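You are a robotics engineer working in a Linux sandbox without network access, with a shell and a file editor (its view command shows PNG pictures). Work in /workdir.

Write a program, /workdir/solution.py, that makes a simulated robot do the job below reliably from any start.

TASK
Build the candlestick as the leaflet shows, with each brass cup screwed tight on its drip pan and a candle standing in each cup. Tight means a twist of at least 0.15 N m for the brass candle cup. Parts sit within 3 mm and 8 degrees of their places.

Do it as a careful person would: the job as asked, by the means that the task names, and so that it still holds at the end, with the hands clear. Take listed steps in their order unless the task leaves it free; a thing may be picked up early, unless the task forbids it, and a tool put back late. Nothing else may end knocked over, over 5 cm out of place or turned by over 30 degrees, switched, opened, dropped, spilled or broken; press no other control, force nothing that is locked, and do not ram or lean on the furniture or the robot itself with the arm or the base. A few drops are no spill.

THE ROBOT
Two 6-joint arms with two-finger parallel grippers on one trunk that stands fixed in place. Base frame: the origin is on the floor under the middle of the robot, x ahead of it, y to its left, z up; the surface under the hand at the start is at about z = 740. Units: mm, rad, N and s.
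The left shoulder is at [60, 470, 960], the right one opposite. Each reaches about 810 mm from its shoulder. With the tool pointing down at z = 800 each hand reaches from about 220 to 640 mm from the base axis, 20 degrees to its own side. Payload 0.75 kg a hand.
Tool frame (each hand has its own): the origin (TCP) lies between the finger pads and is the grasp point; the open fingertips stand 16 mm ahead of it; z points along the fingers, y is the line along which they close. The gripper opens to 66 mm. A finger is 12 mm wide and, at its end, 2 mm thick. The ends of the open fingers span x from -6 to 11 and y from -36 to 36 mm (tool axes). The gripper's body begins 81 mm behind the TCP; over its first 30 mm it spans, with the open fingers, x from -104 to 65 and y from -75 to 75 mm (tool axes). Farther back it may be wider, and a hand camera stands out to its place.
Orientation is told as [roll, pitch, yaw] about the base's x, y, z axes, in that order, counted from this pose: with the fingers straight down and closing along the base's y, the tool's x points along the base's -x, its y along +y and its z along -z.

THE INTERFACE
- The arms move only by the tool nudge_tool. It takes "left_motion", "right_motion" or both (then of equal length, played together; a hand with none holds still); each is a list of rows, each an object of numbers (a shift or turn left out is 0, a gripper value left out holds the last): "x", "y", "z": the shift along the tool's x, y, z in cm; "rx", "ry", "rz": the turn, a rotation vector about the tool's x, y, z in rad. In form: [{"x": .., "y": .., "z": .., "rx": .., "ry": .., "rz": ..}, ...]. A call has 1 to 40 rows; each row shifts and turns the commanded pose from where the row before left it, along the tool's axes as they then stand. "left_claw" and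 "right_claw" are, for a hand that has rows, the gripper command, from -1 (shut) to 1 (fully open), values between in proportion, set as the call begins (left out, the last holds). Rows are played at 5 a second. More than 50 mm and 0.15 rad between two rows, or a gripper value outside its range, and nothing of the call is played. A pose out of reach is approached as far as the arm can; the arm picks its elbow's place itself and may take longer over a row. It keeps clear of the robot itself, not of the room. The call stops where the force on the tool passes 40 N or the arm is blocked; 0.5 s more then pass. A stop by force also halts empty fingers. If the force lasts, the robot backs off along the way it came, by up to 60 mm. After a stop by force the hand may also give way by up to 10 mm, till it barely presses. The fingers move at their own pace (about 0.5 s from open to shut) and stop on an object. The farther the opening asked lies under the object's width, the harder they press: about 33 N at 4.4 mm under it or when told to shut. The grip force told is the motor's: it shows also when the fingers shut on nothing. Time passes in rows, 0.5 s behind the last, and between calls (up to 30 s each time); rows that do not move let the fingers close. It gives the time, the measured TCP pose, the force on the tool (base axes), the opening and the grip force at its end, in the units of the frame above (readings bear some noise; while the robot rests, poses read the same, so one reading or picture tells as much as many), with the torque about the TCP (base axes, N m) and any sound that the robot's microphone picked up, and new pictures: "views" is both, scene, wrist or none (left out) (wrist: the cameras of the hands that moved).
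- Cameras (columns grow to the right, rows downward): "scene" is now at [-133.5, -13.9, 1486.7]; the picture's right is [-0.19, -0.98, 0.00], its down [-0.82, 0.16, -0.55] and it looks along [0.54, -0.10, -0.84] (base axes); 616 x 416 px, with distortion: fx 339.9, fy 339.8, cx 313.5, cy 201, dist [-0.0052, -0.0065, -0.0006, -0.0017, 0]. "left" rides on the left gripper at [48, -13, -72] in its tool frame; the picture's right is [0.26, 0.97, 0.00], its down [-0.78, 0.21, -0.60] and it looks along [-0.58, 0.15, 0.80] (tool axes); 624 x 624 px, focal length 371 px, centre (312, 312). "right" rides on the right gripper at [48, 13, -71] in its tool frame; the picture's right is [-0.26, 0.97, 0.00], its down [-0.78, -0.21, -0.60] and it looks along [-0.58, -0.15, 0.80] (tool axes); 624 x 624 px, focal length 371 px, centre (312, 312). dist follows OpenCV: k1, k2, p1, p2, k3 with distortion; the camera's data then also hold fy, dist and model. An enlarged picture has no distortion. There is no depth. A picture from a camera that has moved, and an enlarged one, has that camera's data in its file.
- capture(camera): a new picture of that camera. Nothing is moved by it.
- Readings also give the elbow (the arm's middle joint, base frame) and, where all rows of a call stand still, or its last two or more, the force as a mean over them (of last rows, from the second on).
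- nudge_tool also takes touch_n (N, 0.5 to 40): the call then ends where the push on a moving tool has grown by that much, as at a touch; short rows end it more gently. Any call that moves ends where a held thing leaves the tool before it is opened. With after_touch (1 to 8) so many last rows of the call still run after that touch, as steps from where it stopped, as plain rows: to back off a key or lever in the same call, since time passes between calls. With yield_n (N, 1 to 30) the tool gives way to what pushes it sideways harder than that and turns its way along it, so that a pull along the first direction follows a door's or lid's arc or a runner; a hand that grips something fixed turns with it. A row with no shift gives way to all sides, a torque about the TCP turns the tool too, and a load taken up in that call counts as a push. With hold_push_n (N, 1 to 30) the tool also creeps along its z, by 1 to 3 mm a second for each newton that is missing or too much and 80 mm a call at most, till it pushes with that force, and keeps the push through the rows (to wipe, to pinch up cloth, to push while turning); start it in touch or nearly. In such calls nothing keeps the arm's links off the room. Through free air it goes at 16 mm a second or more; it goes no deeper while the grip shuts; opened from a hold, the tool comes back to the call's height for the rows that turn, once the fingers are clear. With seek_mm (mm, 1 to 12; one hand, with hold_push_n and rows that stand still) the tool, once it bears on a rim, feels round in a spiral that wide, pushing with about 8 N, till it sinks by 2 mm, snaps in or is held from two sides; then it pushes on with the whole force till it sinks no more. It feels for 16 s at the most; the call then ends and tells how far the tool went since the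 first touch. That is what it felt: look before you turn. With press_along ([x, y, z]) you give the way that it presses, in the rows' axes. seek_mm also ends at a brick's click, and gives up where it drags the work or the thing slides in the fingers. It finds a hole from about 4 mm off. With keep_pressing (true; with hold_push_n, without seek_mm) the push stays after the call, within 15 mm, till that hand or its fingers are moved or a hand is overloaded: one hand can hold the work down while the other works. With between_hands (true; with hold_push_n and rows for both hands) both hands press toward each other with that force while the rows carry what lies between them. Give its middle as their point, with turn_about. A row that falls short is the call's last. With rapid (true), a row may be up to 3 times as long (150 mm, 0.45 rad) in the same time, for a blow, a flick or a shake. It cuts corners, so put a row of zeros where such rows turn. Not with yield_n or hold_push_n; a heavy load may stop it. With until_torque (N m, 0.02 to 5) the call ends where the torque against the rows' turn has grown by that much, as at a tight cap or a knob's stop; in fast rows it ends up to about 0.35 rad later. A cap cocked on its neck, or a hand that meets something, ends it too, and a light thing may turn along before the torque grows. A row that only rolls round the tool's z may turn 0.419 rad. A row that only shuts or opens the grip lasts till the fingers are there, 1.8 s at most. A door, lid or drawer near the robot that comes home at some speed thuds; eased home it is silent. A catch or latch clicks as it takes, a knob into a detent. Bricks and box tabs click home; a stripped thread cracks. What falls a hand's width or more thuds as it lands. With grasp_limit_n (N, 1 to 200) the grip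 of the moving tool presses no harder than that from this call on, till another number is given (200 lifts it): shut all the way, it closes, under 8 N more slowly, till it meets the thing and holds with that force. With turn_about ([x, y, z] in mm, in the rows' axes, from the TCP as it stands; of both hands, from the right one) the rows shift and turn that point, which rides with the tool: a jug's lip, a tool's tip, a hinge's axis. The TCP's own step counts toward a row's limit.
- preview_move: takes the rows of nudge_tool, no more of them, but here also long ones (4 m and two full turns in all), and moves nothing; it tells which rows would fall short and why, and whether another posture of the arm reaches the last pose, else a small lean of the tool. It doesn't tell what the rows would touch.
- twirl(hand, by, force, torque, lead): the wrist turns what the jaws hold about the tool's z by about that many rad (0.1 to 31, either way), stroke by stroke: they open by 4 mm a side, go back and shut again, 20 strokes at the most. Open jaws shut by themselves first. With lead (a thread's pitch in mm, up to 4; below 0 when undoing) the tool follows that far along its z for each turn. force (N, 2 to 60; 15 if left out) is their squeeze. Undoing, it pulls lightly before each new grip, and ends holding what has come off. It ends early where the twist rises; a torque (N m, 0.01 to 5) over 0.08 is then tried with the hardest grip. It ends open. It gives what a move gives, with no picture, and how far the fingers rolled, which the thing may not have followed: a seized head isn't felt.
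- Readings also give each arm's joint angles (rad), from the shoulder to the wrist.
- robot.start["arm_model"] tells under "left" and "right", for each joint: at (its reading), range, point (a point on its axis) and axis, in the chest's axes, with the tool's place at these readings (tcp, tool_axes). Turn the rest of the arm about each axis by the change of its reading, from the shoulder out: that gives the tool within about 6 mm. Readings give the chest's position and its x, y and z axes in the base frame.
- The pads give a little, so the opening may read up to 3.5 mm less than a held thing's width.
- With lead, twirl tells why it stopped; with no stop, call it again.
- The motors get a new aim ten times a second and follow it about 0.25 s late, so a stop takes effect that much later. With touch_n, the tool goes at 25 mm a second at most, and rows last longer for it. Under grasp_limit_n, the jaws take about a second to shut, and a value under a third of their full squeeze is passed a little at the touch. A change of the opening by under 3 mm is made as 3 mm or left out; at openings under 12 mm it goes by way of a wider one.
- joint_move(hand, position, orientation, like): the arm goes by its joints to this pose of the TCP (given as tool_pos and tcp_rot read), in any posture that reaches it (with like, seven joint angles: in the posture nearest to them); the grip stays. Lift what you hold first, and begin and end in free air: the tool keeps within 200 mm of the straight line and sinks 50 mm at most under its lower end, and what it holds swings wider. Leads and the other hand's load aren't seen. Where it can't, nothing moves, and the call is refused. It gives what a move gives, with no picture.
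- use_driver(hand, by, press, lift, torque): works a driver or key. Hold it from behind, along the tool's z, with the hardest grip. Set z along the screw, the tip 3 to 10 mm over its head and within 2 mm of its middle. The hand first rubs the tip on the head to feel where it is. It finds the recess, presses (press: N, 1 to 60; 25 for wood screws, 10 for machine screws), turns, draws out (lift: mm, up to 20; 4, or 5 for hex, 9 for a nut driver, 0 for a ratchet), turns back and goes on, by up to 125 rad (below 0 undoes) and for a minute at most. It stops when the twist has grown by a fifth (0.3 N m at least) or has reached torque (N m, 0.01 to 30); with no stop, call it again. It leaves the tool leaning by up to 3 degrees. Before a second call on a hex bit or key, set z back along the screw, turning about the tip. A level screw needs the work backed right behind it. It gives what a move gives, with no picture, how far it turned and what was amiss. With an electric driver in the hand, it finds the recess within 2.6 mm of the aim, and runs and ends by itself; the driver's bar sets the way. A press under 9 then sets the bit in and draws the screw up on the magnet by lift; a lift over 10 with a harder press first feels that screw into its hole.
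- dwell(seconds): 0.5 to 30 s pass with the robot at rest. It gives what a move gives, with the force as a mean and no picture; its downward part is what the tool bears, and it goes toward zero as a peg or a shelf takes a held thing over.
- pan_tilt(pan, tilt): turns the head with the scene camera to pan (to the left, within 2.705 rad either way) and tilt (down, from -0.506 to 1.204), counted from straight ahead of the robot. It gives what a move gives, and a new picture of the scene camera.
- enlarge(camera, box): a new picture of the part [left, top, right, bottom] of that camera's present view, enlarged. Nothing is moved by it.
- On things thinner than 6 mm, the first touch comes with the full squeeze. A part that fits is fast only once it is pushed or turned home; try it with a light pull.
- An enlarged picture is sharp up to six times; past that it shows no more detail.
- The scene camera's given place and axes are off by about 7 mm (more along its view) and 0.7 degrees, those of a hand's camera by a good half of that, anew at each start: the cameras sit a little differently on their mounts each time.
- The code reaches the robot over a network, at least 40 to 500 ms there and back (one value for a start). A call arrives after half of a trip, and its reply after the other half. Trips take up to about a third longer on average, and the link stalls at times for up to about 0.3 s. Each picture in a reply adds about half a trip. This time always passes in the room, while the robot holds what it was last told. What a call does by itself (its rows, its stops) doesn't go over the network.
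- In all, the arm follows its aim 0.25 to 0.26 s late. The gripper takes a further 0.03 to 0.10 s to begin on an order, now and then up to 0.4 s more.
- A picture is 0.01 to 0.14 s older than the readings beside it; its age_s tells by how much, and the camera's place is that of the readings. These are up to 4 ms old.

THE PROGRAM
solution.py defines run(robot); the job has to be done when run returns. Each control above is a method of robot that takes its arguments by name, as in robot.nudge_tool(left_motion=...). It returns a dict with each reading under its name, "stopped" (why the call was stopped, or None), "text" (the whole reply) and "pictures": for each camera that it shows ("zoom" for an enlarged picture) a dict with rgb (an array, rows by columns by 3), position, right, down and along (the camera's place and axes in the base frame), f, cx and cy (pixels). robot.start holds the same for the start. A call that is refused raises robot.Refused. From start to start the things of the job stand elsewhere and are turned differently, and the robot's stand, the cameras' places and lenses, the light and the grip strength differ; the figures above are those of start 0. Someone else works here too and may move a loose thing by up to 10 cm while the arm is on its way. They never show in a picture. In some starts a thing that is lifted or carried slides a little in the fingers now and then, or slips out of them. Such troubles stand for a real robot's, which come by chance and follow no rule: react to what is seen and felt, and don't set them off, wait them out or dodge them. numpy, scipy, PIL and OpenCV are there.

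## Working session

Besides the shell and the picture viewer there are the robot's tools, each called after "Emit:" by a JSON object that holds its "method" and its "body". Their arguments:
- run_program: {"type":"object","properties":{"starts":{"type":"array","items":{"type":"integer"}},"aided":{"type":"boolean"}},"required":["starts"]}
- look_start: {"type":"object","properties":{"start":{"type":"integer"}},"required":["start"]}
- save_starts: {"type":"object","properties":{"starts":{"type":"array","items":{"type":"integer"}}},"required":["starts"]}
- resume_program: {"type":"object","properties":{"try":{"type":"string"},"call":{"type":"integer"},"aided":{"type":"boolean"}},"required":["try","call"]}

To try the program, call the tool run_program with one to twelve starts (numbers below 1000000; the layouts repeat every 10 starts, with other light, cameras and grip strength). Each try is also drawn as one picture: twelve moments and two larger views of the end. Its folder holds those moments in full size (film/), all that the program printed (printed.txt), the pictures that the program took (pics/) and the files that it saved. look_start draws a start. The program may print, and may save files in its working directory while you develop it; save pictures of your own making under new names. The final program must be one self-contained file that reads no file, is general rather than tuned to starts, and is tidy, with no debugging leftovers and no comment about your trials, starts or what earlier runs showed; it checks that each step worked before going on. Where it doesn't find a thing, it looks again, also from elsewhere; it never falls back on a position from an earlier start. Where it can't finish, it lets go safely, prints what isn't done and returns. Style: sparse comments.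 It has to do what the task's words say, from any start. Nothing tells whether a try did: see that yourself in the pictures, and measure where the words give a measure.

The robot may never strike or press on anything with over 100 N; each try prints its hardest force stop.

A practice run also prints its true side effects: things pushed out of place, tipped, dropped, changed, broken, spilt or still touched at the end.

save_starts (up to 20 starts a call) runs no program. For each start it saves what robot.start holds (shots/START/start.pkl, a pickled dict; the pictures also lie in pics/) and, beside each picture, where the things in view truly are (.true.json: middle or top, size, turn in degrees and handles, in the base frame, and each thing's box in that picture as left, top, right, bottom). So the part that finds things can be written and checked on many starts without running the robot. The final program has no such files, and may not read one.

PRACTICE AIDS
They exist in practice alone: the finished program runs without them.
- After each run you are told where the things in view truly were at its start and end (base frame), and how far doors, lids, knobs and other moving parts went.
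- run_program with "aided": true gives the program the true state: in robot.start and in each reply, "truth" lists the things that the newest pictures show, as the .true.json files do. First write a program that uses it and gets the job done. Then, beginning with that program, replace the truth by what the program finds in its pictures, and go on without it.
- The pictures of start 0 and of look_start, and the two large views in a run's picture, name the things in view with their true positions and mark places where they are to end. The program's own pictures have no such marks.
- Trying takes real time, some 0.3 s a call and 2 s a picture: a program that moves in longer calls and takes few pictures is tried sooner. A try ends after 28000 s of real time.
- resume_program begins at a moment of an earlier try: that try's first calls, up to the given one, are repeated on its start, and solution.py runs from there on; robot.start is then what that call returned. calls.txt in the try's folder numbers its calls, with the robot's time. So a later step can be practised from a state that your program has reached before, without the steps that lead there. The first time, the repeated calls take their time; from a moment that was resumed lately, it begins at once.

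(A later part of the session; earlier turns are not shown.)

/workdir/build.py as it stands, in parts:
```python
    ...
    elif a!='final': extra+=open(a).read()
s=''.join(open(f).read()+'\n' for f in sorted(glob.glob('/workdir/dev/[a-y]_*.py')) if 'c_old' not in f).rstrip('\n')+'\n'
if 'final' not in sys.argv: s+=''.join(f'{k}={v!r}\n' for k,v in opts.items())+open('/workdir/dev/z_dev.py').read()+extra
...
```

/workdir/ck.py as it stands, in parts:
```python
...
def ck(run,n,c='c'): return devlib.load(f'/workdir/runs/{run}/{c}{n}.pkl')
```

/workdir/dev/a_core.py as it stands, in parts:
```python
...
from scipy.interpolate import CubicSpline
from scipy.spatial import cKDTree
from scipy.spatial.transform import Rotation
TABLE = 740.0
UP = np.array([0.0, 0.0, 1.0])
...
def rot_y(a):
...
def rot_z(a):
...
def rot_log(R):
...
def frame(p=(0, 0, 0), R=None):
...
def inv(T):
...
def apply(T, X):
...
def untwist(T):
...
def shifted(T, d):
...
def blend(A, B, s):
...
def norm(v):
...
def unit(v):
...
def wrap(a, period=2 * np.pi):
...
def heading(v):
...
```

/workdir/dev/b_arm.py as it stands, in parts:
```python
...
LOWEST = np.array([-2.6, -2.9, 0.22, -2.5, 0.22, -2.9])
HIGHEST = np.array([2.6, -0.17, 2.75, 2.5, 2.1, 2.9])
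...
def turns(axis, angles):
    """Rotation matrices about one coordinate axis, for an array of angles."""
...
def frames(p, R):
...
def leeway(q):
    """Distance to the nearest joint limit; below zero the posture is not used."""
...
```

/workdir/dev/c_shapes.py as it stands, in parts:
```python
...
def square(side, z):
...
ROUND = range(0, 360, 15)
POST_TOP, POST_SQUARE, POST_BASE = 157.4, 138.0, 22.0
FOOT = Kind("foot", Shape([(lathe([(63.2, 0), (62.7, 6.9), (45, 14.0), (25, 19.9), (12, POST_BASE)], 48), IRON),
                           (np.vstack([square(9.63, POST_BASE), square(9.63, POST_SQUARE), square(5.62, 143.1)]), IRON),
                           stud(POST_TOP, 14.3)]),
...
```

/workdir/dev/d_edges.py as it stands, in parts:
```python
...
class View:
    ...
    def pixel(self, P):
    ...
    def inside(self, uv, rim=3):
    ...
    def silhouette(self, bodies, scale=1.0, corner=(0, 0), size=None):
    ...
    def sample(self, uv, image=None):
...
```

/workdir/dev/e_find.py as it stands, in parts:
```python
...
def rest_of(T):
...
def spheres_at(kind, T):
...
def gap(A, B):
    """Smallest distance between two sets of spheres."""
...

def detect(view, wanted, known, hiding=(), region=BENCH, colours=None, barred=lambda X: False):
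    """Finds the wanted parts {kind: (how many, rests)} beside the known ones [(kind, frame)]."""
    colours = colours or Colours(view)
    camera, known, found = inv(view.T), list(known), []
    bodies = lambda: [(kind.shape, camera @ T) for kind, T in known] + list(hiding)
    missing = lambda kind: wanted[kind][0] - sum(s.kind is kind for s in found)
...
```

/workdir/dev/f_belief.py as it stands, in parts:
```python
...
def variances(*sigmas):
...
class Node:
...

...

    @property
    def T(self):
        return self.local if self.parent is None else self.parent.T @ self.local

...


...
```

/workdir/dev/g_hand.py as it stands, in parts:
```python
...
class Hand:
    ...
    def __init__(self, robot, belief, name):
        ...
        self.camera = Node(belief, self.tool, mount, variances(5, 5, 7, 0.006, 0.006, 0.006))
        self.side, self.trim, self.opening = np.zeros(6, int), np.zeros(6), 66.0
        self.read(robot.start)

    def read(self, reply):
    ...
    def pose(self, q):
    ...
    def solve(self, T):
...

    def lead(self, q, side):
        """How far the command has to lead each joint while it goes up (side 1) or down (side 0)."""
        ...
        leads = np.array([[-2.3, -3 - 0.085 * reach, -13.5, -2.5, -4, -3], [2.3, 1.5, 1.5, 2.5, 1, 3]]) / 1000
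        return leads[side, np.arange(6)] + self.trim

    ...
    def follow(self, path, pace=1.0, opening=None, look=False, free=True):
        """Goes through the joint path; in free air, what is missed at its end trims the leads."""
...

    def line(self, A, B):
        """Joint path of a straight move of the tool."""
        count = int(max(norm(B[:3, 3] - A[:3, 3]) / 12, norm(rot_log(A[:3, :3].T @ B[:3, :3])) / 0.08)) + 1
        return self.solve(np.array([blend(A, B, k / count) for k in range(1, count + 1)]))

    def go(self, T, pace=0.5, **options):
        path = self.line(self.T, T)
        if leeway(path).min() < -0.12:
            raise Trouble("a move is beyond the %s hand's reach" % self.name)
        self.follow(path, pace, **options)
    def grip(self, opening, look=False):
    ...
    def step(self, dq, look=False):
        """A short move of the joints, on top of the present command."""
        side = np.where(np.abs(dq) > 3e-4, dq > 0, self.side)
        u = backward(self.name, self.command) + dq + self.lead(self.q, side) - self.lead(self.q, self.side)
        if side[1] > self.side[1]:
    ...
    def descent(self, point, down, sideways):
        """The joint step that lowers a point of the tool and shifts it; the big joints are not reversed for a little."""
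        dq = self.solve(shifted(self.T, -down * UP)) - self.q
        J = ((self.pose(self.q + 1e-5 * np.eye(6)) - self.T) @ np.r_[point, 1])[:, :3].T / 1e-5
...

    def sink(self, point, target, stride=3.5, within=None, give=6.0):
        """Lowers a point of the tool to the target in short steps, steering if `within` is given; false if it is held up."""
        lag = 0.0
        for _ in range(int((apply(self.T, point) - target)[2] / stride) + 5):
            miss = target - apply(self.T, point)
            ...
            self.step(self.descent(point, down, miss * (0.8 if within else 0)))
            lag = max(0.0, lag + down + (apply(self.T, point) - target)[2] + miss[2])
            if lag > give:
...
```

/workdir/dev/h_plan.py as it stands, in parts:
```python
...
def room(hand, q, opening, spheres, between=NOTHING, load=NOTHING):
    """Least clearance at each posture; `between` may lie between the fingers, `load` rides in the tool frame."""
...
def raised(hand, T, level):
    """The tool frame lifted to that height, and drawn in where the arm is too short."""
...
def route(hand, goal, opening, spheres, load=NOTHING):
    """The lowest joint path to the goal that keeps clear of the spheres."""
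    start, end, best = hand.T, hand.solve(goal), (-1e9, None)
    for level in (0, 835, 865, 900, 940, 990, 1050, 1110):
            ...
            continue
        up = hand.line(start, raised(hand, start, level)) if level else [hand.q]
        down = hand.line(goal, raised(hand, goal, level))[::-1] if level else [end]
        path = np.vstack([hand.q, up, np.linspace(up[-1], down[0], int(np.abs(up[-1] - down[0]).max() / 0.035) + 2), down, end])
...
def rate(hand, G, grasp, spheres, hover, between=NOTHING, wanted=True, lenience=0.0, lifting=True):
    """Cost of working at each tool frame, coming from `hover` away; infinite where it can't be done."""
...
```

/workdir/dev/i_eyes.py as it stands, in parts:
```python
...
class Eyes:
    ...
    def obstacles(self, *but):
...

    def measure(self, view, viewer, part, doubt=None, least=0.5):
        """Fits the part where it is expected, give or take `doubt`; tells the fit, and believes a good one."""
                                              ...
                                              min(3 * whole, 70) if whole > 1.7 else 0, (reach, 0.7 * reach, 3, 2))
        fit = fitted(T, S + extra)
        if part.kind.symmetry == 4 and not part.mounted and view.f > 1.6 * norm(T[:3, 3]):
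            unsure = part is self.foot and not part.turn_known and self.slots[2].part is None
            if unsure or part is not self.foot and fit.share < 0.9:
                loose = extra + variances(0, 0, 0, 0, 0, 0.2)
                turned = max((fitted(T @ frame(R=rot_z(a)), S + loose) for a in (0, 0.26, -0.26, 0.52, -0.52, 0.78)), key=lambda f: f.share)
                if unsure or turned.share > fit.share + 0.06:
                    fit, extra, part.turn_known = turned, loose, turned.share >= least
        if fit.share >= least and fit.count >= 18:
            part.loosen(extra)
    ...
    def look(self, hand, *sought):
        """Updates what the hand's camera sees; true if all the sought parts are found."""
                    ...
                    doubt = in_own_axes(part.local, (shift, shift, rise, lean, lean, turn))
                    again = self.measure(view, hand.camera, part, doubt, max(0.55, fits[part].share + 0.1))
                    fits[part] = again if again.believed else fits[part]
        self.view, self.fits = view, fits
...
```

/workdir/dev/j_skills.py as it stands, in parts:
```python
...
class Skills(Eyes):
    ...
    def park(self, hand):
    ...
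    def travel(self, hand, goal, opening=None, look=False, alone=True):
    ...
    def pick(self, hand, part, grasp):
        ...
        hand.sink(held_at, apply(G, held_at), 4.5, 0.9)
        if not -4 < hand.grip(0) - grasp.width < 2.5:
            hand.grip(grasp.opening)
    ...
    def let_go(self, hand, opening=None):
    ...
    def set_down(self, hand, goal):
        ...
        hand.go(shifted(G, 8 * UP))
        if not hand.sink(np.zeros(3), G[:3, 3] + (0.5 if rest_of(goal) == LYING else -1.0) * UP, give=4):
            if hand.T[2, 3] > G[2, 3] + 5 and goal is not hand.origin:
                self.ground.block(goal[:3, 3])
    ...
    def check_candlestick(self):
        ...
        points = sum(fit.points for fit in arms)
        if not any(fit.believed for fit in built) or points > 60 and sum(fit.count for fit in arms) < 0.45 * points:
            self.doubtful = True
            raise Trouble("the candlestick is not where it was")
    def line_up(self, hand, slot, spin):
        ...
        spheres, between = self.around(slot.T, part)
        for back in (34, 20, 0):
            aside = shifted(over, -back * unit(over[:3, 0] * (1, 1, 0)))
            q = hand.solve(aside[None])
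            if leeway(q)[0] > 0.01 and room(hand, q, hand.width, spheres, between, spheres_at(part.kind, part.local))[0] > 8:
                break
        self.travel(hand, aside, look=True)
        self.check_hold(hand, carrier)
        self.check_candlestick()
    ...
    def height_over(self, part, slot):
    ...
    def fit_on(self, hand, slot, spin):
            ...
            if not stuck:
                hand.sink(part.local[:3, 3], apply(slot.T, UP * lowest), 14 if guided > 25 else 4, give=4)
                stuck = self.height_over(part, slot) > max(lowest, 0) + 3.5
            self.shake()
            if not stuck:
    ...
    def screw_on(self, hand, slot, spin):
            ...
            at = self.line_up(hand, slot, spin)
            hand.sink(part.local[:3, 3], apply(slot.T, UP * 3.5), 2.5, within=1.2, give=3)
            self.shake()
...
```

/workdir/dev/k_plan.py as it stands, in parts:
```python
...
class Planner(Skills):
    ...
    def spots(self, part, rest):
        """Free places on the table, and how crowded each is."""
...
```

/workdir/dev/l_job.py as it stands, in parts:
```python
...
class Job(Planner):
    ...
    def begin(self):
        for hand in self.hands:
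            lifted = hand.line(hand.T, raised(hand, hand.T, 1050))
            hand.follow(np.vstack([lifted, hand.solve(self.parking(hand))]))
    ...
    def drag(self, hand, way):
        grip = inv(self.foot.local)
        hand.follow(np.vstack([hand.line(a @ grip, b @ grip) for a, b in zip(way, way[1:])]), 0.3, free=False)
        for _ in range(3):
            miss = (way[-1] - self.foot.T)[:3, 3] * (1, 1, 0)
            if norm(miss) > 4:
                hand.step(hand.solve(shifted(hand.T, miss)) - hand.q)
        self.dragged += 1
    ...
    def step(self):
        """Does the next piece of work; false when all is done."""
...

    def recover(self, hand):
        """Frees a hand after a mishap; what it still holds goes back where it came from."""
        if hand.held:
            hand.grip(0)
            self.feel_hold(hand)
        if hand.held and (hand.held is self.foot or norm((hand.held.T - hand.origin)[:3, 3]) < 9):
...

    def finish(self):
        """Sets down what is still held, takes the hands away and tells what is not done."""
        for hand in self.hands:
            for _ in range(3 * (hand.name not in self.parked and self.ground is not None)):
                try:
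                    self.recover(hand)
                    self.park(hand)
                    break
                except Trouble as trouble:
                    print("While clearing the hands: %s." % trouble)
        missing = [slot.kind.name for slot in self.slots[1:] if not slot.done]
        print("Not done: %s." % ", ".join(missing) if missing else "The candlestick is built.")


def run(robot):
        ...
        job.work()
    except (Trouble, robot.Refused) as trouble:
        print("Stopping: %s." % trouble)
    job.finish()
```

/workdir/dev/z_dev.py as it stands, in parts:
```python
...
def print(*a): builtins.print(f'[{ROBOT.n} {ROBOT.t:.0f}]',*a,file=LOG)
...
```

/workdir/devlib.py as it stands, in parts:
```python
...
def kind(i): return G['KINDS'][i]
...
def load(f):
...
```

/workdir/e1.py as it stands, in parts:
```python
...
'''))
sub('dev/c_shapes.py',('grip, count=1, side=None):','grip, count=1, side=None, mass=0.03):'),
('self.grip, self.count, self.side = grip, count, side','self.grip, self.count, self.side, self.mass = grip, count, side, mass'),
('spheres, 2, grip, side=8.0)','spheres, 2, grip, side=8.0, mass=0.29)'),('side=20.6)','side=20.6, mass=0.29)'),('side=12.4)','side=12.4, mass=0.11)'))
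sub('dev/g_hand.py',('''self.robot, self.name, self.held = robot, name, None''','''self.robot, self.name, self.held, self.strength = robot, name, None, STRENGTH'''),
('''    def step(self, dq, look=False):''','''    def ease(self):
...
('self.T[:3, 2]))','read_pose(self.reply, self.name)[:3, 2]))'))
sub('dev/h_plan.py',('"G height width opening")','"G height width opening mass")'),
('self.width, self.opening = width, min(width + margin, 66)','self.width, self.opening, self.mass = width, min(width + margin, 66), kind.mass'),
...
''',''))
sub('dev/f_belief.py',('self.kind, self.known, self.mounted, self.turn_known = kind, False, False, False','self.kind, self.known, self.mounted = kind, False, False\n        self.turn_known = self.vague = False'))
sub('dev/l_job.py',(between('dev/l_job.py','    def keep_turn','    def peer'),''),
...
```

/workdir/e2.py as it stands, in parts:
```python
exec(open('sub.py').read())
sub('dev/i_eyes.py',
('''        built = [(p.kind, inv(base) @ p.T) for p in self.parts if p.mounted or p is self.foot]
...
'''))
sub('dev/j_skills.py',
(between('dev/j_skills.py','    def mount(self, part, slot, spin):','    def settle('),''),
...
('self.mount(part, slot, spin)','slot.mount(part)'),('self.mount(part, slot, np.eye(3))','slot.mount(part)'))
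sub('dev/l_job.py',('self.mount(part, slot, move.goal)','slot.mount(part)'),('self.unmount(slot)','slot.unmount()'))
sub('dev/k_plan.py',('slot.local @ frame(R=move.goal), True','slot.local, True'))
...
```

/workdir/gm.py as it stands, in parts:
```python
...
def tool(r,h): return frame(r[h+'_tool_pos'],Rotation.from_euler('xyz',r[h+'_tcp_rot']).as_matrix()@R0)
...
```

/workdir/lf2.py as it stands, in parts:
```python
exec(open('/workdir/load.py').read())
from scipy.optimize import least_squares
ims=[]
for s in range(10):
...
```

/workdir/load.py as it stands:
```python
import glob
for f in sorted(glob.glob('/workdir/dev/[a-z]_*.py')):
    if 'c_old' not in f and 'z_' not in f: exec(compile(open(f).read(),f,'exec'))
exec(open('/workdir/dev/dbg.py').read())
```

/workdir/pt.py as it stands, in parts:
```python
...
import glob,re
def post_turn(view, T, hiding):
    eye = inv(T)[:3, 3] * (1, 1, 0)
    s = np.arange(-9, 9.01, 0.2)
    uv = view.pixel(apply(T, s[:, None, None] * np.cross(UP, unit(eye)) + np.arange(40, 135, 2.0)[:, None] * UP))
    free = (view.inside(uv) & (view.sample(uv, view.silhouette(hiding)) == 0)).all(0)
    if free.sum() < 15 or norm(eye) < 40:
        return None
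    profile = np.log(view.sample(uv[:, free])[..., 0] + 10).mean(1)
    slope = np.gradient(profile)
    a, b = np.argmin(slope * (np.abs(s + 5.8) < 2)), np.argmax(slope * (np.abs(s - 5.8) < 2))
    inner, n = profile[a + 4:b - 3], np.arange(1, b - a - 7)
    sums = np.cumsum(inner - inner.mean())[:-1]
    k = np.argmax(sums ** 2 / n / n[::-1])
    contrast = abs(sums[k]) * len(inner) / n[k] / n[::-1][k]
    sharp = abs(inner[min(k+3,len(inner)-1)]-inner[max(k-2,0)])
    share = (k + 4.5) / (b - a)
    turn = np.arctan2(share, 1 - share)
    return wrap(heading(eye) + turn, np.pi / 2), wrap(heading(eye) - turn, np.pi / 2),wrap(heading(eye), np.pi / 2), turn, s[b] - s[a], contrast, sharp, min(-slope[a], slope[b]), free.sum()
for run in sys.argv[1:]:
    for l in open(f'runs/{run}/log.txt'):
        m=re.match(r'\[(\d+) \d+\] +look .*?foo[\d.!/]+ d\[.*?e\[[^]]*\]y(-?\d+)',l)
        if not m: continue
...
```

```bash
cd /workdir; for r in runs/027*; do echo "== $r"; grep -E "Trying|Stopping|While|Not done|built|Trace|INSPECT" $r/log.txt | cut -c1-110 | head -14; done; cat stp.py; cat lg.sh; cat ck.py
```

```text
== runs/027_start10
[364 725] Trying again: a move is beyond the left hand's reach.
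[775 1609] Trying again: a move is beyond the right hand's reach.
[944 1895] The candlestick is built.
== runs/027_start11
[128 313] Trying again: the cup is not where it was.
[276 580] Trying again: the candlestick is not where it was.
[306 623] Trying again: the candlestick is not where it was.
[331 660] Trying again: the candlestick is not where it was.
[372 722] Trying again: the candlestick is not where it was.
[396 761] Trying again: the candlestick is not where it was.
[651 1160] Trying again: the left hand was stopped: stopped in row 4 (left hand): the held thing left the tool
[652 1161] Trying again: the pan slipped out of the fingers.
[819 1473] Trying again: the right hand was stopped: stopped in row 6 (right hand): the held thing left the to
[820 1474] Trying again: the cup slipped out of the fingers.
[1100 2086] Trying again: a move is beyond the right hand's reach.
[1299 2396] The candlestick is built.
== runs/027_start12
[1018 2131] The candlestick is built.
== runs/027_start13
[188 454] Trying again: the candlestick is not where it was.
[190 462] Trying again: a move is beyond the right hand's reach.
[191 463] Trying again: a move is beyond the right hand's reach.
[192 465] Trying again: a move is beyond the right hand's reach.
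[193 466] Trying again: a move is beyond the right hand's reach.
[194 467] Trying again: a move is beyond the right hand's reach.
[195 468] Trying again: a move is beyond the right hand's reach.
[196 470] Trying again: a move is beyond the right hand's reach.
[197 471] Trying again: a move is beyond the right hand's reach.
[197 471] Stopping: a move is beyond the right hand's reach
[198 472] While clearing the hands: a move is beyond the right hand's reach.
[199 474] While clearing the hands: a move is beyond the right hand's reach.
[200 475] While clearing the hands: a move is beyond the right hand's reach.
[200 475] Not done: ball, long arm, spacer, short arm, pan, pan, pan, pan, pan, cup, cup, cup, cup, cup, candl
== runs/027_start14
[219 492] Trying again: the fingers did not shut on the foot.
[935 1805] Trying again: the candle would not go on.
[1021 1937] Trying again: the candle would not go on.
[1204 2224] The candlestick is built.
== runs/027_start15
[253 660] Trying again: the left hand was stopped: stopped in row 4 (left hand): the held thing left the tool;
[254 662] Trying again: the long arm slipped out of the fingers.
[487 1167] Trying again: the left hand was stopped: stopped in row 4 (left hand): the held thing left the tool
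[488 1168] Trying again: the pan slipped out of the fingers.
[944 2321] The candlestick is built.
== runs/027_start16
[362 684] Trying again: the left hand was stopped: stopped in row 4 (left hand): the held thing left the tool;
[363 686] Trying again: the pan slipped out of the fingers.
[912 1738] The candlestick is built.
== runs/027_start17
[237 541] Trying again: the right hand was stopped: stopped in row 4 (right hand): the held thing left the too
[238 543] Trying again: the ball slipped out of the fingers.
[532 1048] Trying again: the pan would not go on.
[1083 2183] The candlestick is built.
== runs/027_start18
[131 328] Trying again: the right hand was stopped: stopped in row 4 (right hand): the held thing left the too
[132 329] Trying again: the cup slipped out of the fingers.
[431 876] Trying again: the short arm is not seen in the fingers.
[954 1956] Trying again: a move is beyond the right hand's reach.
[1011 2044] Trying again: the candle does not sit in its place.
[1011 2044] INSPECT candle [387.4  41.9 837.1]
[1149 2275] The candlestick is built.
== runs/027_start19
[59 170] Trying again: the right hand was stopped: stopped in row 1 (right hand): the held thing left the tool
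[60 171] Trying again: the cup slipped out of the fingers.
[198 435] Trying again: the candlestick is not where it was.
[226 476] Trying again: the candlestick is not where it was.
[272 543] Trying again: the candlestick is not where it was.
[300 586] Trying again: the candlestick is not where it was.
[329 632] Trying again: the candlestick is not where it was.
[518 907] Trying again: the spacer would not go on.
[619 1054] Trying again: the spacer would not go on.
[1259 2307] The candlestick is built.
exec(open('ck.py').read())
np.set_printoptions(precision=0)
for a in sys.argv[1:]:
    s,lo,hi=a.split(':'); S=np.loadtxt(f'runs/{s}/steps.txt'); print(a)
    for r in S[(S[:,0]>=int(lo))&(S[:,0]<=int(hi))]:
        h=HANDS[int(r[1])]; q0,q,u0,u,dq=r[15:45].reshape(5,6); z=lambda q:forward(h,q)[2,3]
        print(int(r[0]),'q12 %.2f %.2f'%tuple(q0[1:3]),'side',r[4:6].astype(int),r[10:12].astype(int),'want',1000*dq[1:5],'got',1000*(q-q0)[1:5],'u-q',1000*(u-q)[1:5],'dz %.1f %.1f'%(z(q0+dq)-z(q0),z(q)-z(q0)))
#!/bin/bash
# brief log
grep -v "stops so far: [0-9]*, the hardest at [0-9]* N$\|  grip\|    mv\|STEP\|roll -" runs/$1/log.txt | sed -E 's/(\] e\[[^]]*\][yt0-9-]*|r\[[^]]*\])( [a-z]{3}[01]\.[0-9]{2}!?)+$/\1/; s/ r\[[^]]*\]//g; s/  +/ /g; s/^\[([0-9]+) [0-9]+\]/\1/; s/sink (True|False) ([^ ]+) .* ([^ ]+ [^ ]+ Fz)/sink \1 \2 .. \3/' | cut -c1-${2:-170}
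exec(open('/workdir/load.py').read())
import devlib
devlib.G=globals(); ROBOT=None
np.set_printoptions(suppress=True,linewidth=200,precision=2)
def ck(run,n,c='c'): return devlib.load(f'/workdir/runs/{run}/{c}{n}.pkl')
```

```bash
cd /workdir; ./lg.sh 027_start19 260 | awk '$1>=478 && $1<=520' | cut -c1-240; python3 stp.py 027_start19:484:500
```

```text
485 sink False 0.0,-0.1,29.3 .. -0.2,0.3,6.9 0.1,0.3,6.7 Fz 0.3
485 height 58.6 lateral [-0.1 0.3]
487 look r spa0.99/92 d[-0. 0. -0.] e[5.1 4.3 0.4]y-1t1 foo0.95/63 d[-0.1 -0.3 0.2] e[ 5.1 4.1 -0.1]y0
489 look r spa0.99/91 d[ 0. -0. 0.] e[5.2 4.5 0.2]y-1t1 foo0.98/56 d[-0. 0.3 0.1] e[ 5.1 4.3 -0. ]y0
492 sink False -0.0,-0.8,14.5 .. 0.4,0.7,13.1 0.9,1.4,11.5 Fz 1.4
503 sink False 1.0,1.5,40.5 .. 0.1,-0.5,8.2 -0.3,0.3,8.2 Fz 0.0
503 height 60.1 lateral [-0.4 0.1]
505 look r spa0.99/81 d[-0. 0. -0.] e[5.2 3.8 0.4]y-1t1 foo0.92/58 d[-0.2 0. 0.2] e[ 5.1 4.2 -0. ]y0
507 look r spa0.98/83 d[ 0. -0.1 -0. ] e[ 5.7 4.1 -0.3]y0t1 foo0.95/53 d[-0. 0.3 0.1] e[ 5. 4.3 -0. ]y0
512 sink True -0.6,-0.3,14.0 .. 0.3,-0.6,-0.6 -0.1,-0.0,-0.5 Fz -0.3
517 sink False -0.0,-0.0,28.5 .. -0.3,-0.4,19.1 0.2,0.4,18.5 Fz 0.0
517 height 70.3 lateral [-0.1 0.4]
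518 Trying again: the spacer would not go on.
518 RECOVER right spacer
520 DOWN [ 474.8 -272.9 739.8] rest 0
027_start19:484:500
484 q12 -0.62 0.74 side [0 1] [0 1] want [  0.  12.   0. -15.] got [ -1.  16.   4. -20.] u-q [-27.  -3.  -0.   5.] dz -3.7 -4.2
485 q12 -0.62 0.75 side [0 1] [0 1] want [  0.  12.  -1. -13.] got [-1.  2. -1. -3.] u-q [-26.   6.  -6.  -4.] dz -3.4 -0.2
490 q12 -0.61 0.61 side [0 1] [0 1] want [  0.  12.   1. -15.] got [-2.  6.  0. -8.] u-q [-33.  -1.   4.   1.] dz -3.6 -0.5
491 q12 -0.61 0.61 side [0 1] [0 1] want [  0.  12.   1. -12.] got [ -2.   6.   0. -10.] u-q [-31.   5.   5.  -1.] dz -3.5 -0.9
492 q12 -0.61 0.62 side [0 1] [0 1] want [ 0. 11. -0. -8.] got [ 1.  4.  1. -9.] u-q [-32.  12.   4.  -1.] dz -3.3 -1.7
493 q12 -0.61 0.62 side [0 1] [0 1] want [ 0. 11.  0. -5.] got [ -3.  21.   2. -14.] u-q [-30.   2.   3.   7.] dz -3.4 -4.8
494 q12 -0.62 0.64 side [0 1] [0 1] want [  0.  12.  -2. -12.] got [-0. 14. -2. -8.] u-q [-29.   0.  -3.   3.] dz -3.5 -4.1
495 q12 -0.62 0.66 side [0 1] [0 1] want [  0.  12.  -1. -17.] got [ -0.  18.   1. -21.] u-q [-29.  -6.  -5.   7.] dz -3.5 -5.3
496 q12 -0.62 0.68 side [0 1] [0 1] want [  0.  11.  -1. -15.] got [-1.  1. -1. -4.] u-q [-28.   3.  -5.  -4.] dz -3.3 0.1
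497 q12 -0.62 0.68 side [0 1] [0 1] want [  0.  11.  -1. -13.] got [ -2.  17.  -1. -22.] u-q [-26.  -3.  -5.   6.] dz -3.3 -4.0
498 q12 -0.62 0.69 side [0 1] [0 1] want [ 0. 11. -0. -9.] got [ 1.  7. -1. -5.] u-q [-28.   1.  -4.   2.] dz -3.2 -2.7
499 q12 -0.62 0.70 side [0 1] [0 1] want [  0.  11.   0. -12.] got [-0.  3.  0. -8.] u-q [-28.   9.  -5.  -2.] dz -3.3 -0.9
500 q12 -0.62 0.70 side [0 1] [0 1] want [ 0. 10.  0. -8.] got [ -2.  18.   1. -15.] u-q [-26.   2.  -5.   5.] dz -3.1 -4.5
```

```bash
cd /workdir; cat > edit1.py <<'EOF'
import re
def sub(f,a,b,n=1):
    p='/workdir/dev/'+f; s=open(p).read(); assert s.count(a)>=1,(f,a); assert n!=1 or s.count(a)==1,(f,a,s.count(a)); open(p,'w').write(s.replace(a,b))
sub('a_core.py',"from scipy.spatial import cKDTree","from scipy.optimize import least_squares\nfrom scipy.spatial import cKDTree")
# float side, bounded IK
sub('g_hand.py',"np.zeros(6, int), np.zeros(6), 66.0","np.zeros(6), np.zeros(6), 66.0")
sub('g_hand.py',"        return leads[side, np.arange(6)] + self.trim","        return leads[0] + side * (leads[1] - leads[0]) + self.trim")
sub('g_hand.py','''    def lead(self, q, side):''','''    def posture(self, T, near=None):
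        """Joint angles for the tool frame; at the joints' limits the tool leans rather than miss its place."""
        q = self.solve(T)
        if leeway(q) > -0.09 and (near is None or np.abs(q - near).max() < 0.5):
            return q
        near = np.clip(q, LOWEST, HIGHEST) if near is None else near
        miss = lambda u: np.r_[untwist(inv(T) @ self.pose(u)) * (1, 1, 1, 60, 60, 60), 6 * (u - near)]
        return least_squares(miss, near, bounds=(np.minimum(LOWEST - 0.09, near - 1e-6), np.maximum(HIGHEST + 0.09, near + 1e-6))).x

    def lead(self, q, side):''')
sub('g_hand.py','''    def line(self, A, B):
        """Joint path of a straight move of the tool."""
        count = int(max(norm(B[:3, 3] - A[:3, 3]) / 12, norm(rot_log(A[:3, :3].T @ B[:3, :3])) / 0.08)) + 1
        return self.solve(np.array([blend(A, B, k / count) for k in range(1, count + 1)]))

    def go(self, T, pace=0.5, **options):
        path = self.line(self.T, T)
        if leeway(path).min() < -0.12:
''','''    def line(self, q, B):
        """Joint path of a straight move of the tool, from the posture q."""
        A, path = self.pose(q), [q]
        count = int(max(norm(B[:3, 3] - A[:3, 3]) / 12, norm(rot_log(A[:3, :3].T @ B[:3, :3])) / 0.08)) + 1
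        for k in range(1, count + 1):
            path.append(self.posture(blend(A, B, k / count), path[-1]))
        return np.array(path[1:])

    def go(self, T, pace=0.5, **options):
        path = self.line(self.q, T)
        if norm((self.pose(path[-1]) - T)[:3, 3]) > 15:
''')
sub('g_hand.py','''        side = np.where(np.abs(dq) > 3e-4, dq > 0, self.side)
''','''        side = np.where(np.abs(dq) > 3e-4, dq > 0, np.r_[self.side[0], 0.5, self.side[2:]])
''')
sub('g_hand.py','''"""A short move of the joints, on top of the present command."""''','''"""A short move of the joints, on top of the present command; a shoulder that is to rest is held amid its friction."""''')
sub('g_hand.py',"within=None, give=6.0):","within=None, give=8.0):")
sub('g_hand.py',"for _ in range(int((apply(self.T, point) - target)[2] / stride) + 5):","for _ in range(int(1.3 * (apply(self.T, point) - target)[2] / stride) + 5):")
sub('g_hand.py',"lag = max(0.0, lag + down +","lag = max(0.0, 0.85 * lag + down +")
sub('g_hand.py',"dq = self.solve(shifted(self.T, -down * UP)) - self.q","dq = self.posture(shifted(self.T, -down * UP), self.q) - self.q")
sub('h_plan.py',"start, end, best = hand.T, hand.solve(goal), (-1e9, None)","start, end, best = hand.T, hand.posture(goal), (-1e9, None)")
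sub('h_plan.py',"hand.line(start, raised(hand, start, level))","hand.line(hand.q, raised(hand, start, level))")
sub('h_plan.py',"hand.line(goal, raised(hand, goal, level))","hand.line(end, raised(hand, goal, level))")
sub('l_job.py',"hand.line(hand.T, raised(hand, hand.T, 1050))","hand.line(hand.q, raised(hand, hand.T, 1050))")
sub('l_job.py','''        grip = inv(self.foot.local)
        hand.follow(np.vstack([hand.line(a @ grip, b @ grip) for a, b in zip(way, way[1:])]), 0.3, free=False)
''','''        path = [hand.q]
        for T in way[1:]:
            path.extend(hand.line(path[-1], T @ inv(self.foot.local)))
        hand.follow(path, 0.3, free=False)
''')
sub('l_job.py',"hand.step(hand.solve(shifted(hand.T, miss)) - hand.q)","hand.step(hand.posture(shifted(hand.T, miss), hand.q) - hand.q)")
sub('l_job.py','''        if hand.held:
            self.set_down(hand, hand.origin)
''','''        if hand.held:
            self.set_down(hand, self.resting_place(hand))
''')
sub('l_job.py','''    def recover(self, hand):
        """Frees a hand after a mishap; what it still holds goes back where it came from."""''','''    def resting_place(self, hand):
        """A place for the held part that the hand reaches well: where it came from, or near to there."""
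        part, origin = hand.held, hand.origin
        places = self.spots(part, rest_of(origin))[0]
        if gap(spheres_at(part.kind, origin), self.obstacles(part)) > 0:
            places = np.concatenate([[origin], places])
        away = np.linalg.norm((places - origin)[:, :3, 3], axis=1)
        nearest = np.argsort(away)[:150]
        spins = turns(2, np.radians(ROUND[::2] if part.kind.symmetry != 2 else [0]))
        places = (places[nearest, None] @ frames(np.zeros(3), spins)).reshape(-1, 4, 4)
        cost = rate(hand, places @ inv(part.local), hand.grasp, self.obstacles(part), 30 * UP, lenience=1) + np.repeat(away[nearest], len(spins)) / 50
        return places[cost.argmin()] if np.isfinite(cost).any() else origin

    def recover(self, hand):
        """Frees a hand after a mishap; what it still holds goes back to the table."""''')
sub('j_skills.py',"if hand.T[2, 3] > G[2, 3] + 5 and goal is not hand.origin:","if hand.T[2, 3] > G[2, 3] + 7 and norm((goal - hand.origin)[:3, 3]) > 5:")
sub('j_skills.py',"else -1.0) * UP, give=4):","else -1.0) * UP, give=5):")
sub('j_skills.py',"if not -4 < hand.grip(0) - grasp.width < 2.5:","if not -4 < hand.grip(0) - grasp.width < min(2.5, 0.15 * grasp.width):")
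sub('j_skills.py','''        if not any(fit.believed for fit in built) or points > 60 and sum(fit.count for fit in arms) < 0.45 * points:
''','''        unseen = sum(fit.points for fit in built) > 30 and not any(fit.believed for fit in built)
        if unseen or points > 60 and sum(fit.count for fit in arms) < 0.45 * points:
''')
sub('j_skills.py','''        for back in (34, 20, 0):
            aside = shifted(over, -back * unit(over[:3, 0] * (1, 1, 0)))
            q = hand.solve(aside[None])
            if leeway(q)[0] > 0.01 and room(hand, q, hand.width, spheres, between, spheres_at(part.kind, part.local))[0] > 8:
                break
        self.travel(hand, aside, look=True)
''','''        asides = np.array([shifted(over, -back * unit(over[:3, 0] * (1, 1, 0))) for back in (34, 20, 0, -20, -34)])
        q, guide = hand.solve(asides), np.array([apply(inv(G @ hand.camera.local) @ slot.T, UP * slot.entry) for G in asides])
        free = (leeway(q) > 0.01) & (room(hand, q, hand.width, spheres, between, spheres_at(part.kind, part.local)) > 8)
        free[2], shown = True, np.abs(guide[:, :2]).max(1) < 0.6 * guide[:, 2]
        self.travel(hand, asides[np.argmax(free * (1 + shown))], look=True)
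''')
sub('j_skills.py','''14 if guided > 25 else 4, give=4)
                stuck = self.height_over(part, slot) > max(lowest, 0) + 3.5
''','''14 if guided > 25 else 4, give=6)
                stuck = part.kind.symmetry and self.height_over(part, slot) > max(lowest, 0) + 4.5
''')
sub('j_skills.py',"2.5, within=1.2, give=3)","2.5, within=1.2, give=4)")
# foot's turn, tipped loads
sub('e_find.py','''def detect(view''','''def post_turn(view, T, hiding):
    """By how much the foot at T (in the camera) has to turn for the lit and the shaded face of its post to lie as seen."""
    eye, across = inv(T)[:3, 3] * (1, 1, 0), np.arange(-9, 9.01, 0.2)
    uv = view.pixel(apply(T, across[:, None, None] * np.cross(UP, unit(eye)) + np.arange(64, 135, 2.0)[:, None] * UP))
    free = (view.inside(uv) & (view.sample(uv, view.silhouette(hiding)) == 0)).all(0)
    if free.sum() < 15 or norm(eye) < 40:
        return None
    profile = np.log(view.sample(uv[:, free])[..., 0] + 10).mean(1)
    slope = np.gradient(profile)
    a, b = np.argmin(slope * (np.abs(across + 5.8) < 2)), np.argmax(slope * (np.abs(across - 5.8) < 2))
    if b - a < 35:
        return None
    faces, n = profile[a + 4:b - 3], np.arange(1, b - a - 7)
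    k = np.argmax(np.cumsum(faces - faces.mean())[:-1] ** 2 / n / n[::-1])
    turn = np.arctan2(k + 4.5, b - a - k - 4.5)
    sharp = abs(faces[min(k + 3, len(faces) - 1)] - faces[max(k - 2, 0)]) > 0.09
    fits = abs(across[b] - across[a] - POST_SIDE * (np.cos(turn) + np.sin(turn))) < 1.7
    return wrap(heading(eye) + turn, np.pi / 2) if sharp and fits else None


def detect(view''')
sub('c_shapes.py',"POST_TOP, POST_SQUARE, POST_BASE = 157.4, 138.0, 22.0","POST_TOP, POST_SQUARE, POST_BASE, POST_SIDE = 157.4, 138.0, 22.0, 9.63")
sub('c_shapes.py',"square(9.63, POST_BASE), square(9.63, POST_SQUARE)","square(POST_SIDE, POST_BASE), square(POST_SIDE, POST_SQUARE)")
sub('i_eyes.py',"def measure(self, view, viewer, part, doubt=None, least=0.5):","def measure(self, view, viewer, part, doubt=None, least=0.5, starts=(np.eye(4),)):")
sub('i_eyes.py','''        fit = fitted(T, S + extra)
        if part.kind.symmetry == 4 and not part.mounted and view.f > 1.6 * norm(T[:3, 3]):
            unsure = part is self.foot and not part.turn_known and self.slots[2].part is None
            if unsure or part is not self.foot and fit.share < 0.9:
                loose = extra + variances(0, 0, 0, 0, 0, 0.2)
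                turned = max((fitted(T @ frame(R=rot_z(a)), S + loose) for a in (0, 0.26, -0.26, 0.52, -0.52, 0.78)), key=lambda f: f.share)
                if unsure or turned.share > fit.share + 0.06:
                    fit, extra, part.turn_known = turned, loose, turned.share >= least
''','''        fit = max((fitted(T @ F, S + extra) for F in starts), key=lambda f: f.share)
        if part.kind.symmetry == 4 and not part.mounted and view.f > 1.6 * norm(T[:3, 3]):
            bare = part is self.foot and self.slots[2].part is None
            turn = post_turn(view, fit.T, hiding) if bare and fit.share >= least else None
            if turn is not None and abs(turn + untwist(inv(T) @ fit.T)[5]) > 0.17:
                part.local = part.local @ frame(R=rot_z(turn + untwist(inv(T) @ fit.T)[5]))
                extra = extra + variances(0, 0, 0, 0, 0, 0.06)
                fit = fitted(fit.T @ frame(R=rot_z(turn)), S + extra)
            elif turn is None and (not part.turn_known if bare else part is not self.foot and fit.share < 0.9):
                loose = extra + variances(0, 0, 0, 0, 0, 0.2)
                turned = max((fitted(T @ frame(R=rot_z(a)), S + loose) for a in (0, 0.26, -0.26, 0.52, -0.52, 0.78)), key=lambda f: f.share)
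                if bare or turned.share > fit.share + 0.06:
                    fit, extra = turned, loose
            part.turn_known |= fit.share >= least
''')
sub('i_eyes.py','''                    again = self.measure(view, hand.camera, part, doubt, max(0.55, fits[part].share + 0.1))
''','''                    tips = (0, -0.08, 0.08, -0.18, 0.18) if part is hand.held else (0,)
                    starts = [inv(part.local) @ frame(R=rot_y(tip)) @ part.local for tip in tips]
                    again = self.measure(view, hand.camera, part, doubt, max(0.55, fits[part].share + 0.1), starts)
''')
EOF
python3 edit1.py && python3 build.py STEPS=200; cat load.py; cat mk.sh
```

```text
2518 lines
import glob
for f in sorted(glob.glob('/workdir/dev/[a-z]_*.py')):
    if 'c_old' not in f and 'z_' not in f: exec(compile(open(f).read(),f,'exec'))
exec(open('/workdir/dev/dbg.py').read())
export OMP_NUM_THREADS=1 OPENBLAS_NUM_THREADS=1
(O=mock_a.png timeout 570 python3 mock.py $1 > mock_a.txt 2>&1 & O=mock_b.png timeout 570 python3 mock.py $2 > mock_b.txt 2>&1; wait); cat mock_a.txt mock_b.txt
```

```bash
cd /workdir; cat > edit2.py <<'EOF'
exec(open('edit1.py').read().split("sub('a_core")[0])
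sub('e_find.py',"np.arange(64, 135, 2.0)","np.arange(40, 135, 2.0)")
sub('f_belief.py','''    @property
    def spheres(self):''','''    def turn(self, angle):
        A, P = np.kron(np.eye(2), rot_z(angle)), self.belief.P
        self.local = self.local @ frame(R=rot_z(angle))
        P[self.at] = A.T @ P[self.at]
        P[:, self.at] = P[:, self.at] @ A

    @property
    def spheres(self):''')
sub('i_eyes.py','''            if turn is not None and abs(turn + untwist(inv(T) @ fit.T)[5]) > 0.17:
                part.local = part.local @ frame(R=rot_z(turn + untwist(inv(T) @ fit.T)[5]))
                extra = extra + variances(0, 0, 0, 0, 0, 0.06)
                fit = fitted(fit.T @ frame(R=rot_z(turn)), S + extra)
''','''            if turn is not None and abs(turn) > 0.17 and part.parent is None:
                part.turn(turn + untwist(inv(T) @ fit.T)[5])
                extra = extra + variances(0, 0, 0, 0, 0, 0.06)
                fit = fitted(fit.T @ frame(R=rot_z(turn)), S + extra)
''')
EOF
python3 edit2.py; cat > pt2.py <<'EOF'
exec(open('ck.py').read())
import re
real=post_turn
for run in sys.argv[1:]:
    out=[]
    for l in open(f'runs/{run}/log.txt'):
        m=re.match(r'\[(\d+) \d+\] +look .*?foo[\d.!/]+ d\[.*?e\[[^]]*\]y(-?\d+)',l)
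        if not m: continue
        n=int(m[1]); job,hand,sought=ck(run,n,'k')
        if job.slots[2].part or len(out)>9: break
        post_turn=lambda *a:None
        job.look(hand,*sought); old=heading(job.foot.T[:3,0])
        job,hand,sought=ck(run,n,'k'); seen=[]
        post_turn=lambda *a:(seen.append(real(*a)),seen[-1])[1]
        job.look(hand,*sought); new=heading(job.foot.T[:3,0])
        out.append('%d:%s>%.0f%s'%(n,m[2],np.degrees(wrap(np.radians(int(m[2]))+new-old,np.pi/2)),'*' if any(s is not None for s in seen) else ''))
    print(run[-2:],' '.join(out))
EOF
export OMP_NUM_THREADS=1; (python3 pt2.py 027_start1{0,1,2,3,4} > pa.txt 2>&1 & python3 pt2.py 027_start1{5,6,7,8,9} > pb.txt 2>&1; wait); cat pa.txt pb.txt | cut -c1-250 | tail -20
```

```text
10 185:-2>-2* 186:-1>-1 197:4>4 208:4>4 210:3>3 243:3>3 245:3>3
11 250:12>12 251:3>3* 262:5>5 276:5>5 306:5>5 331:5>5 357:5>5 359:5>5 372:5>5 396:5>5
12 235:3>3* 236:1>1* 247:-1>-1 257:-1>-1 259:-1>-1 280:-1>-1 282:-1>-1 299:-0>0 301:-0>0 317:-0>0
13 162:7>7 164:3>3 177:-5>-5 188:-5>-5
14 205:-41>1* 207:29>-1* 209:40>0* 210:-26>2* 212:-29>-0* 221:-2>-2* 223:-2>-2 232:1>1 239:1>1 241:1>1
15 200:-2>-2 201:0>0 208:-1>-1 218:-2>-2 220:-2>-2 271:-2>-2 273:-2>-2
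16 145:-12>-12 157:-0>0 168:-0>0 170:-0>0 204:-0>0 206:-0>0
17 214:5>4* 215:2>2 227:1>1* 256:0>0 258:0>0 274:0>0 276:-0>0 308:0>0 310:0>0
18 287:-2>-2 296:-4>-4 305:-3>-3 307:-2>-2 323:-2>-2 325:-1>-1 361:-1>-1 363:-1>-1
19 153:-4>-2* 154:-2>-2 163:0>0* 174:0>0 176:0>0 198:-1>-1 226:-1>-1 256:-1>-1 258:-0>0 272:-0>0
```

```bash
cd /workdir; cat > t5.py <<'EOF'
exec(open('ck.py').read())
for run,n in (('027_start18',431),('027_start18',1010)):
    job,hand,sought=ck(run,n,'k')
    before={p:p.local.copy() for p in sought}
    r=job.look(hand,*sought)
    print(n,r,[(p.kind.name,round(job.fits[p].share,2),job.fits[p].points,untwist(inv(before[p])@p.local)) for p in sought])
EOF
python3 t5.py; ./lg.sh 027_start18 | awk '$1>=1000 && $1<=1016'; python3 mont.py 1 1 runs/027_start18/o1010.jpg
```

```text
431 True [('short arm', 0.85, 131, array([-0.26, -2.42, -3.92, -0.08,  0.01, -0.01])), ('foot', 0.97, 30, array([ 0.27, -0.07, -0.01,  0.  , -0.  , -0.  ]))]
1010 False [('candle', 0.4, 42, array([0., 0., 0., 0., 0., 0.]))]
1002 sink True 1.4,1.4,13.1 .. -0.1,-0.2,1.7 -0.1,-0.3,-2.0 Fz 1.9
1002 height 11.8 lateral [-0. -0.1]
1008 sink False 1.0,1.1,13.7 .. 1.0,1.2,1.4 1.0,1.2,1.5 Fz 0.6
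1008 height -0.3 lateral [ 1.4 -0. ]
1010 look r can0.40!/17 d[0.3 0.1 0.4] e[3.8 1.4 3.3]
1011 Trying again: the candle does not sit in its place.
1011 RECOVER right None
1011 INSPECT candle [387.4 41.9 837.1]
1011 PEER [389.8 45.4 876.3] (0.0,)
1013 look l can0.77/44 d[ 1. 0.7 -2.4] e[ 2.3 -0.7 1. ]
1013 PICK right candle rest 0 [ 297.3 -338.7 779.4] open 37.8 tilt 10 q [ 0.3 -1.2 2.2 0.4 0.6 1.2]
1015 look r can0.96/49 d[-0. -0.3 0.1] e[ 1.3 -0.9 0.4]
```

```bash
cd /workdir; ./mk.sh "0 1 2 3 4" "5 6 7 8 9" | cut -c1-200 | tail -30
```

```text
0 OK 28 site [330. -50.] cpu 40 sim 1526 lee 0.02 167/2s 171/2s 156/2s inf/1s inf/1s inf/2s inf/1s inf/1s inf/1s 165/2s inf/1s inf/1s inf/1s inf/1s inf/1s inf/1s inf/1s inf/1s inf/1s inf/1s inf/1s inf
1 OK 31 site [360.  50.] cpu 29 sim 1607 lee 0.02 inf/2s 202/2s inf/2s inf/2s inf/2s inf/2s 205/2s 198/2s 201/2s 203/2s 79/1s
2 OK 32 site [315.  -0.] cpu 51 sim 1672 lee 0.08 inf/2s 199/2s inf/2s inf/3s 203/2s inf/2s inf/3s inf/2s 198/2s 199/2s inf/2s inf/2s inf/1s inf/7s inf/1s inf/2s inf/4s 202/2s 75/1s
3 OK 32 site [360. -25.] cpu 24 sim 1633 lee 0.03 215/2s inf/2s 202/2s 201/2s inf/2s inf/1s 206/2s inf/2s 209/2s 100/1s
4 OK 31 site [330. -25.] cpu 43 sim 1608 lee 0.03 180/2s 186/2s 179/2s inf/1s inf/2s inf/1s inf/1s inf/1s inf/2s inf/1s inf/1s inf/1s inf/2s 185/2s inf/1s inf/1s inf/2s inf/1s inf/1s inf/1s inf/1s inf
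5 OK 33 site [330. -50.] cpu 69 sim 1734 lee 0.03 206/2s 202/2s 192/2s inf/2s inf/2s inf/2s inf/3s inf/2s inf/3s inf/2s inf/2s inf/8s inf/3s inf/2s inf/7s inf/2s inf/1s inf/2s inf/2s inf/2s inf/2s inf
6 OK 27 site [315.  75.] cpu 18 sim 1506 lee 0.04 150/1s inf/2s 159/1s 156/2s 149/1s inf/1s inf/1s 148/1s 78/1s
7 OK 31 site [330.   0.] cpu 51 sim 1653 lee 0.02 178/2s 176/2s 176/2s 181/2s inf/1s inf/2s inf/2s inf/2s inf/1s inf/1s inf/1s inf/2s inf/1s inf/2s inf/1s inf/1s inf/4s inf/2s inf/1s inf/1s inf/1s inf
8 OK 32 site [360. -25.] cpu 25 sim 1651 lee 0.02 231/3s 215/2s inf/2s inf/2s 218/2s 220/2s 223/2s 78/1s
9 OK 27 site [360.   0.] cpu 25 sim 1493 lee -0.03 150/1s 149/1s inf/1s inf/1s inf/1s inf/1s 151/1s inf/1s inf/1s 151/1s inf/1s 158/1s 79/1s
```

View /workdir/m.png

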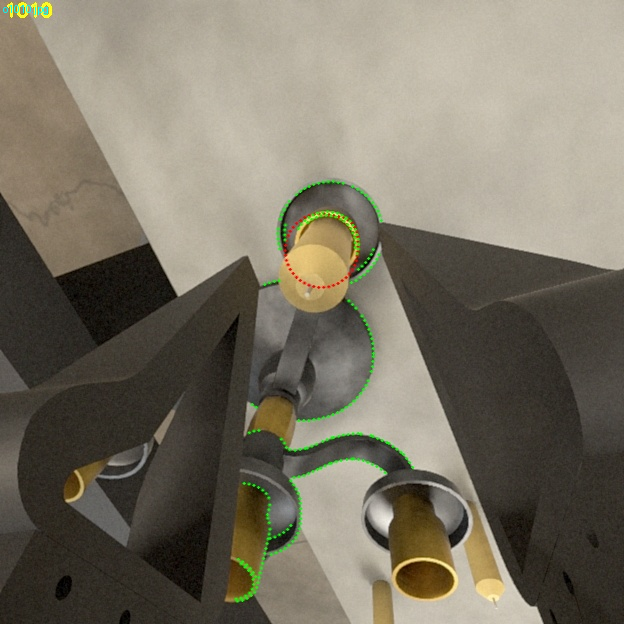

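```bash
cd /workdir; cat > edit3.py <<'EOF'
exec(open('edit1.py').read().split("sub('a_core")[0])
sub('l_job.py','''    def finish(self):
        """Sets down what is still held, takes the hands away and tells what is not done."""
        for hand in self.hands:
            for _ in range(3 * (hand.name not in self.parked and self.ground is not None)):
                try:
                    self.recover(hand)
                    self.park(hand)
                    break
                except Trouble as trouble:
                    print("While clearing the hands: %s." % trouble)
''','''    def finish(self):
        """Sets down what is still held, takes the hands away and tells what is not done."""
        for hand in self.hands:
            for attempt in range(4 * (hand.name not in self.parked and self.ground is not None)):
                try:
                    if hand.held and attempt > 1:
                        hand.sink(np.zeros(3), hand.T[:3, 3] * (1, 1, 0) + UP * (TABLE + 18), 7)
                        self.let_go(hand)
                    self.recover(hand)
                    self.park(hand)
                    break
                except Exception as trouble:
                    print("While clearing the hands: %s." % trouble)
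''')
sub('l_job.py',"    except (Trouble, robot.Refused) as trouble:\n        print(\"Stopping","    except Exception as trouble:\n        print(\"Stopping")
EOF
python3 edit3.py; python3 build.py STEPS=200; ls *.png | head -30; ls shots | head -30 | tr '\n' ' '; ls runs | tail -12 | tr '\n' ' '; df -h /workdir | tail -1
```

```text
2527 lines
a.png
b.png
m.png
m2.png
mock_a.png
mock_b.png
0 1 10 11 12 13 14 15 16 17 18 19 2 3 4 5 6 7 8 9 025_start3 026_start6 027_start10 027_start11 027_start12 027_start13 027_start14 027_start15 027_start16 027_start17 027_start18 027_start19 /dev/vda        252G   11G   72G  13% /
```

```bash
cd /workdir; cat > lf.py <<'EOF'
import cv2,json,numpy as np,glob
tiles=[]
for s in range(10):
    f=glob.glob(f'shots/{s}/pics/*scene.png')[0]; im=cv2.imread(f)
    t=json.load(open(f.replace('.png','.true.json')))
    t=t if isinstance(t,list) else t.get('things',t)
    b=[x for x in t if 'leaf' in x['name'] or 'sheet' in x['name']]
    if b:
        l,tp,r,bt=[int(v) for v in b[0]['box']]; c=im[max(tp,0):bt,max(l,0):r]
    else: c=im[:110,150:450]
    tiles.append(cv2.resize(c,(400,260),interpolation=cv2.INTER_CUBIC))
cv2.imwrite('m.png',np.vstack([np.hstack(tiles[i:i+4]+[tiles[0]*0]*(4-len(tiles[i:i+4]))) for i in (0,4,8)]))
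EOF
python3 lf.py
```

```text
(no output)
```

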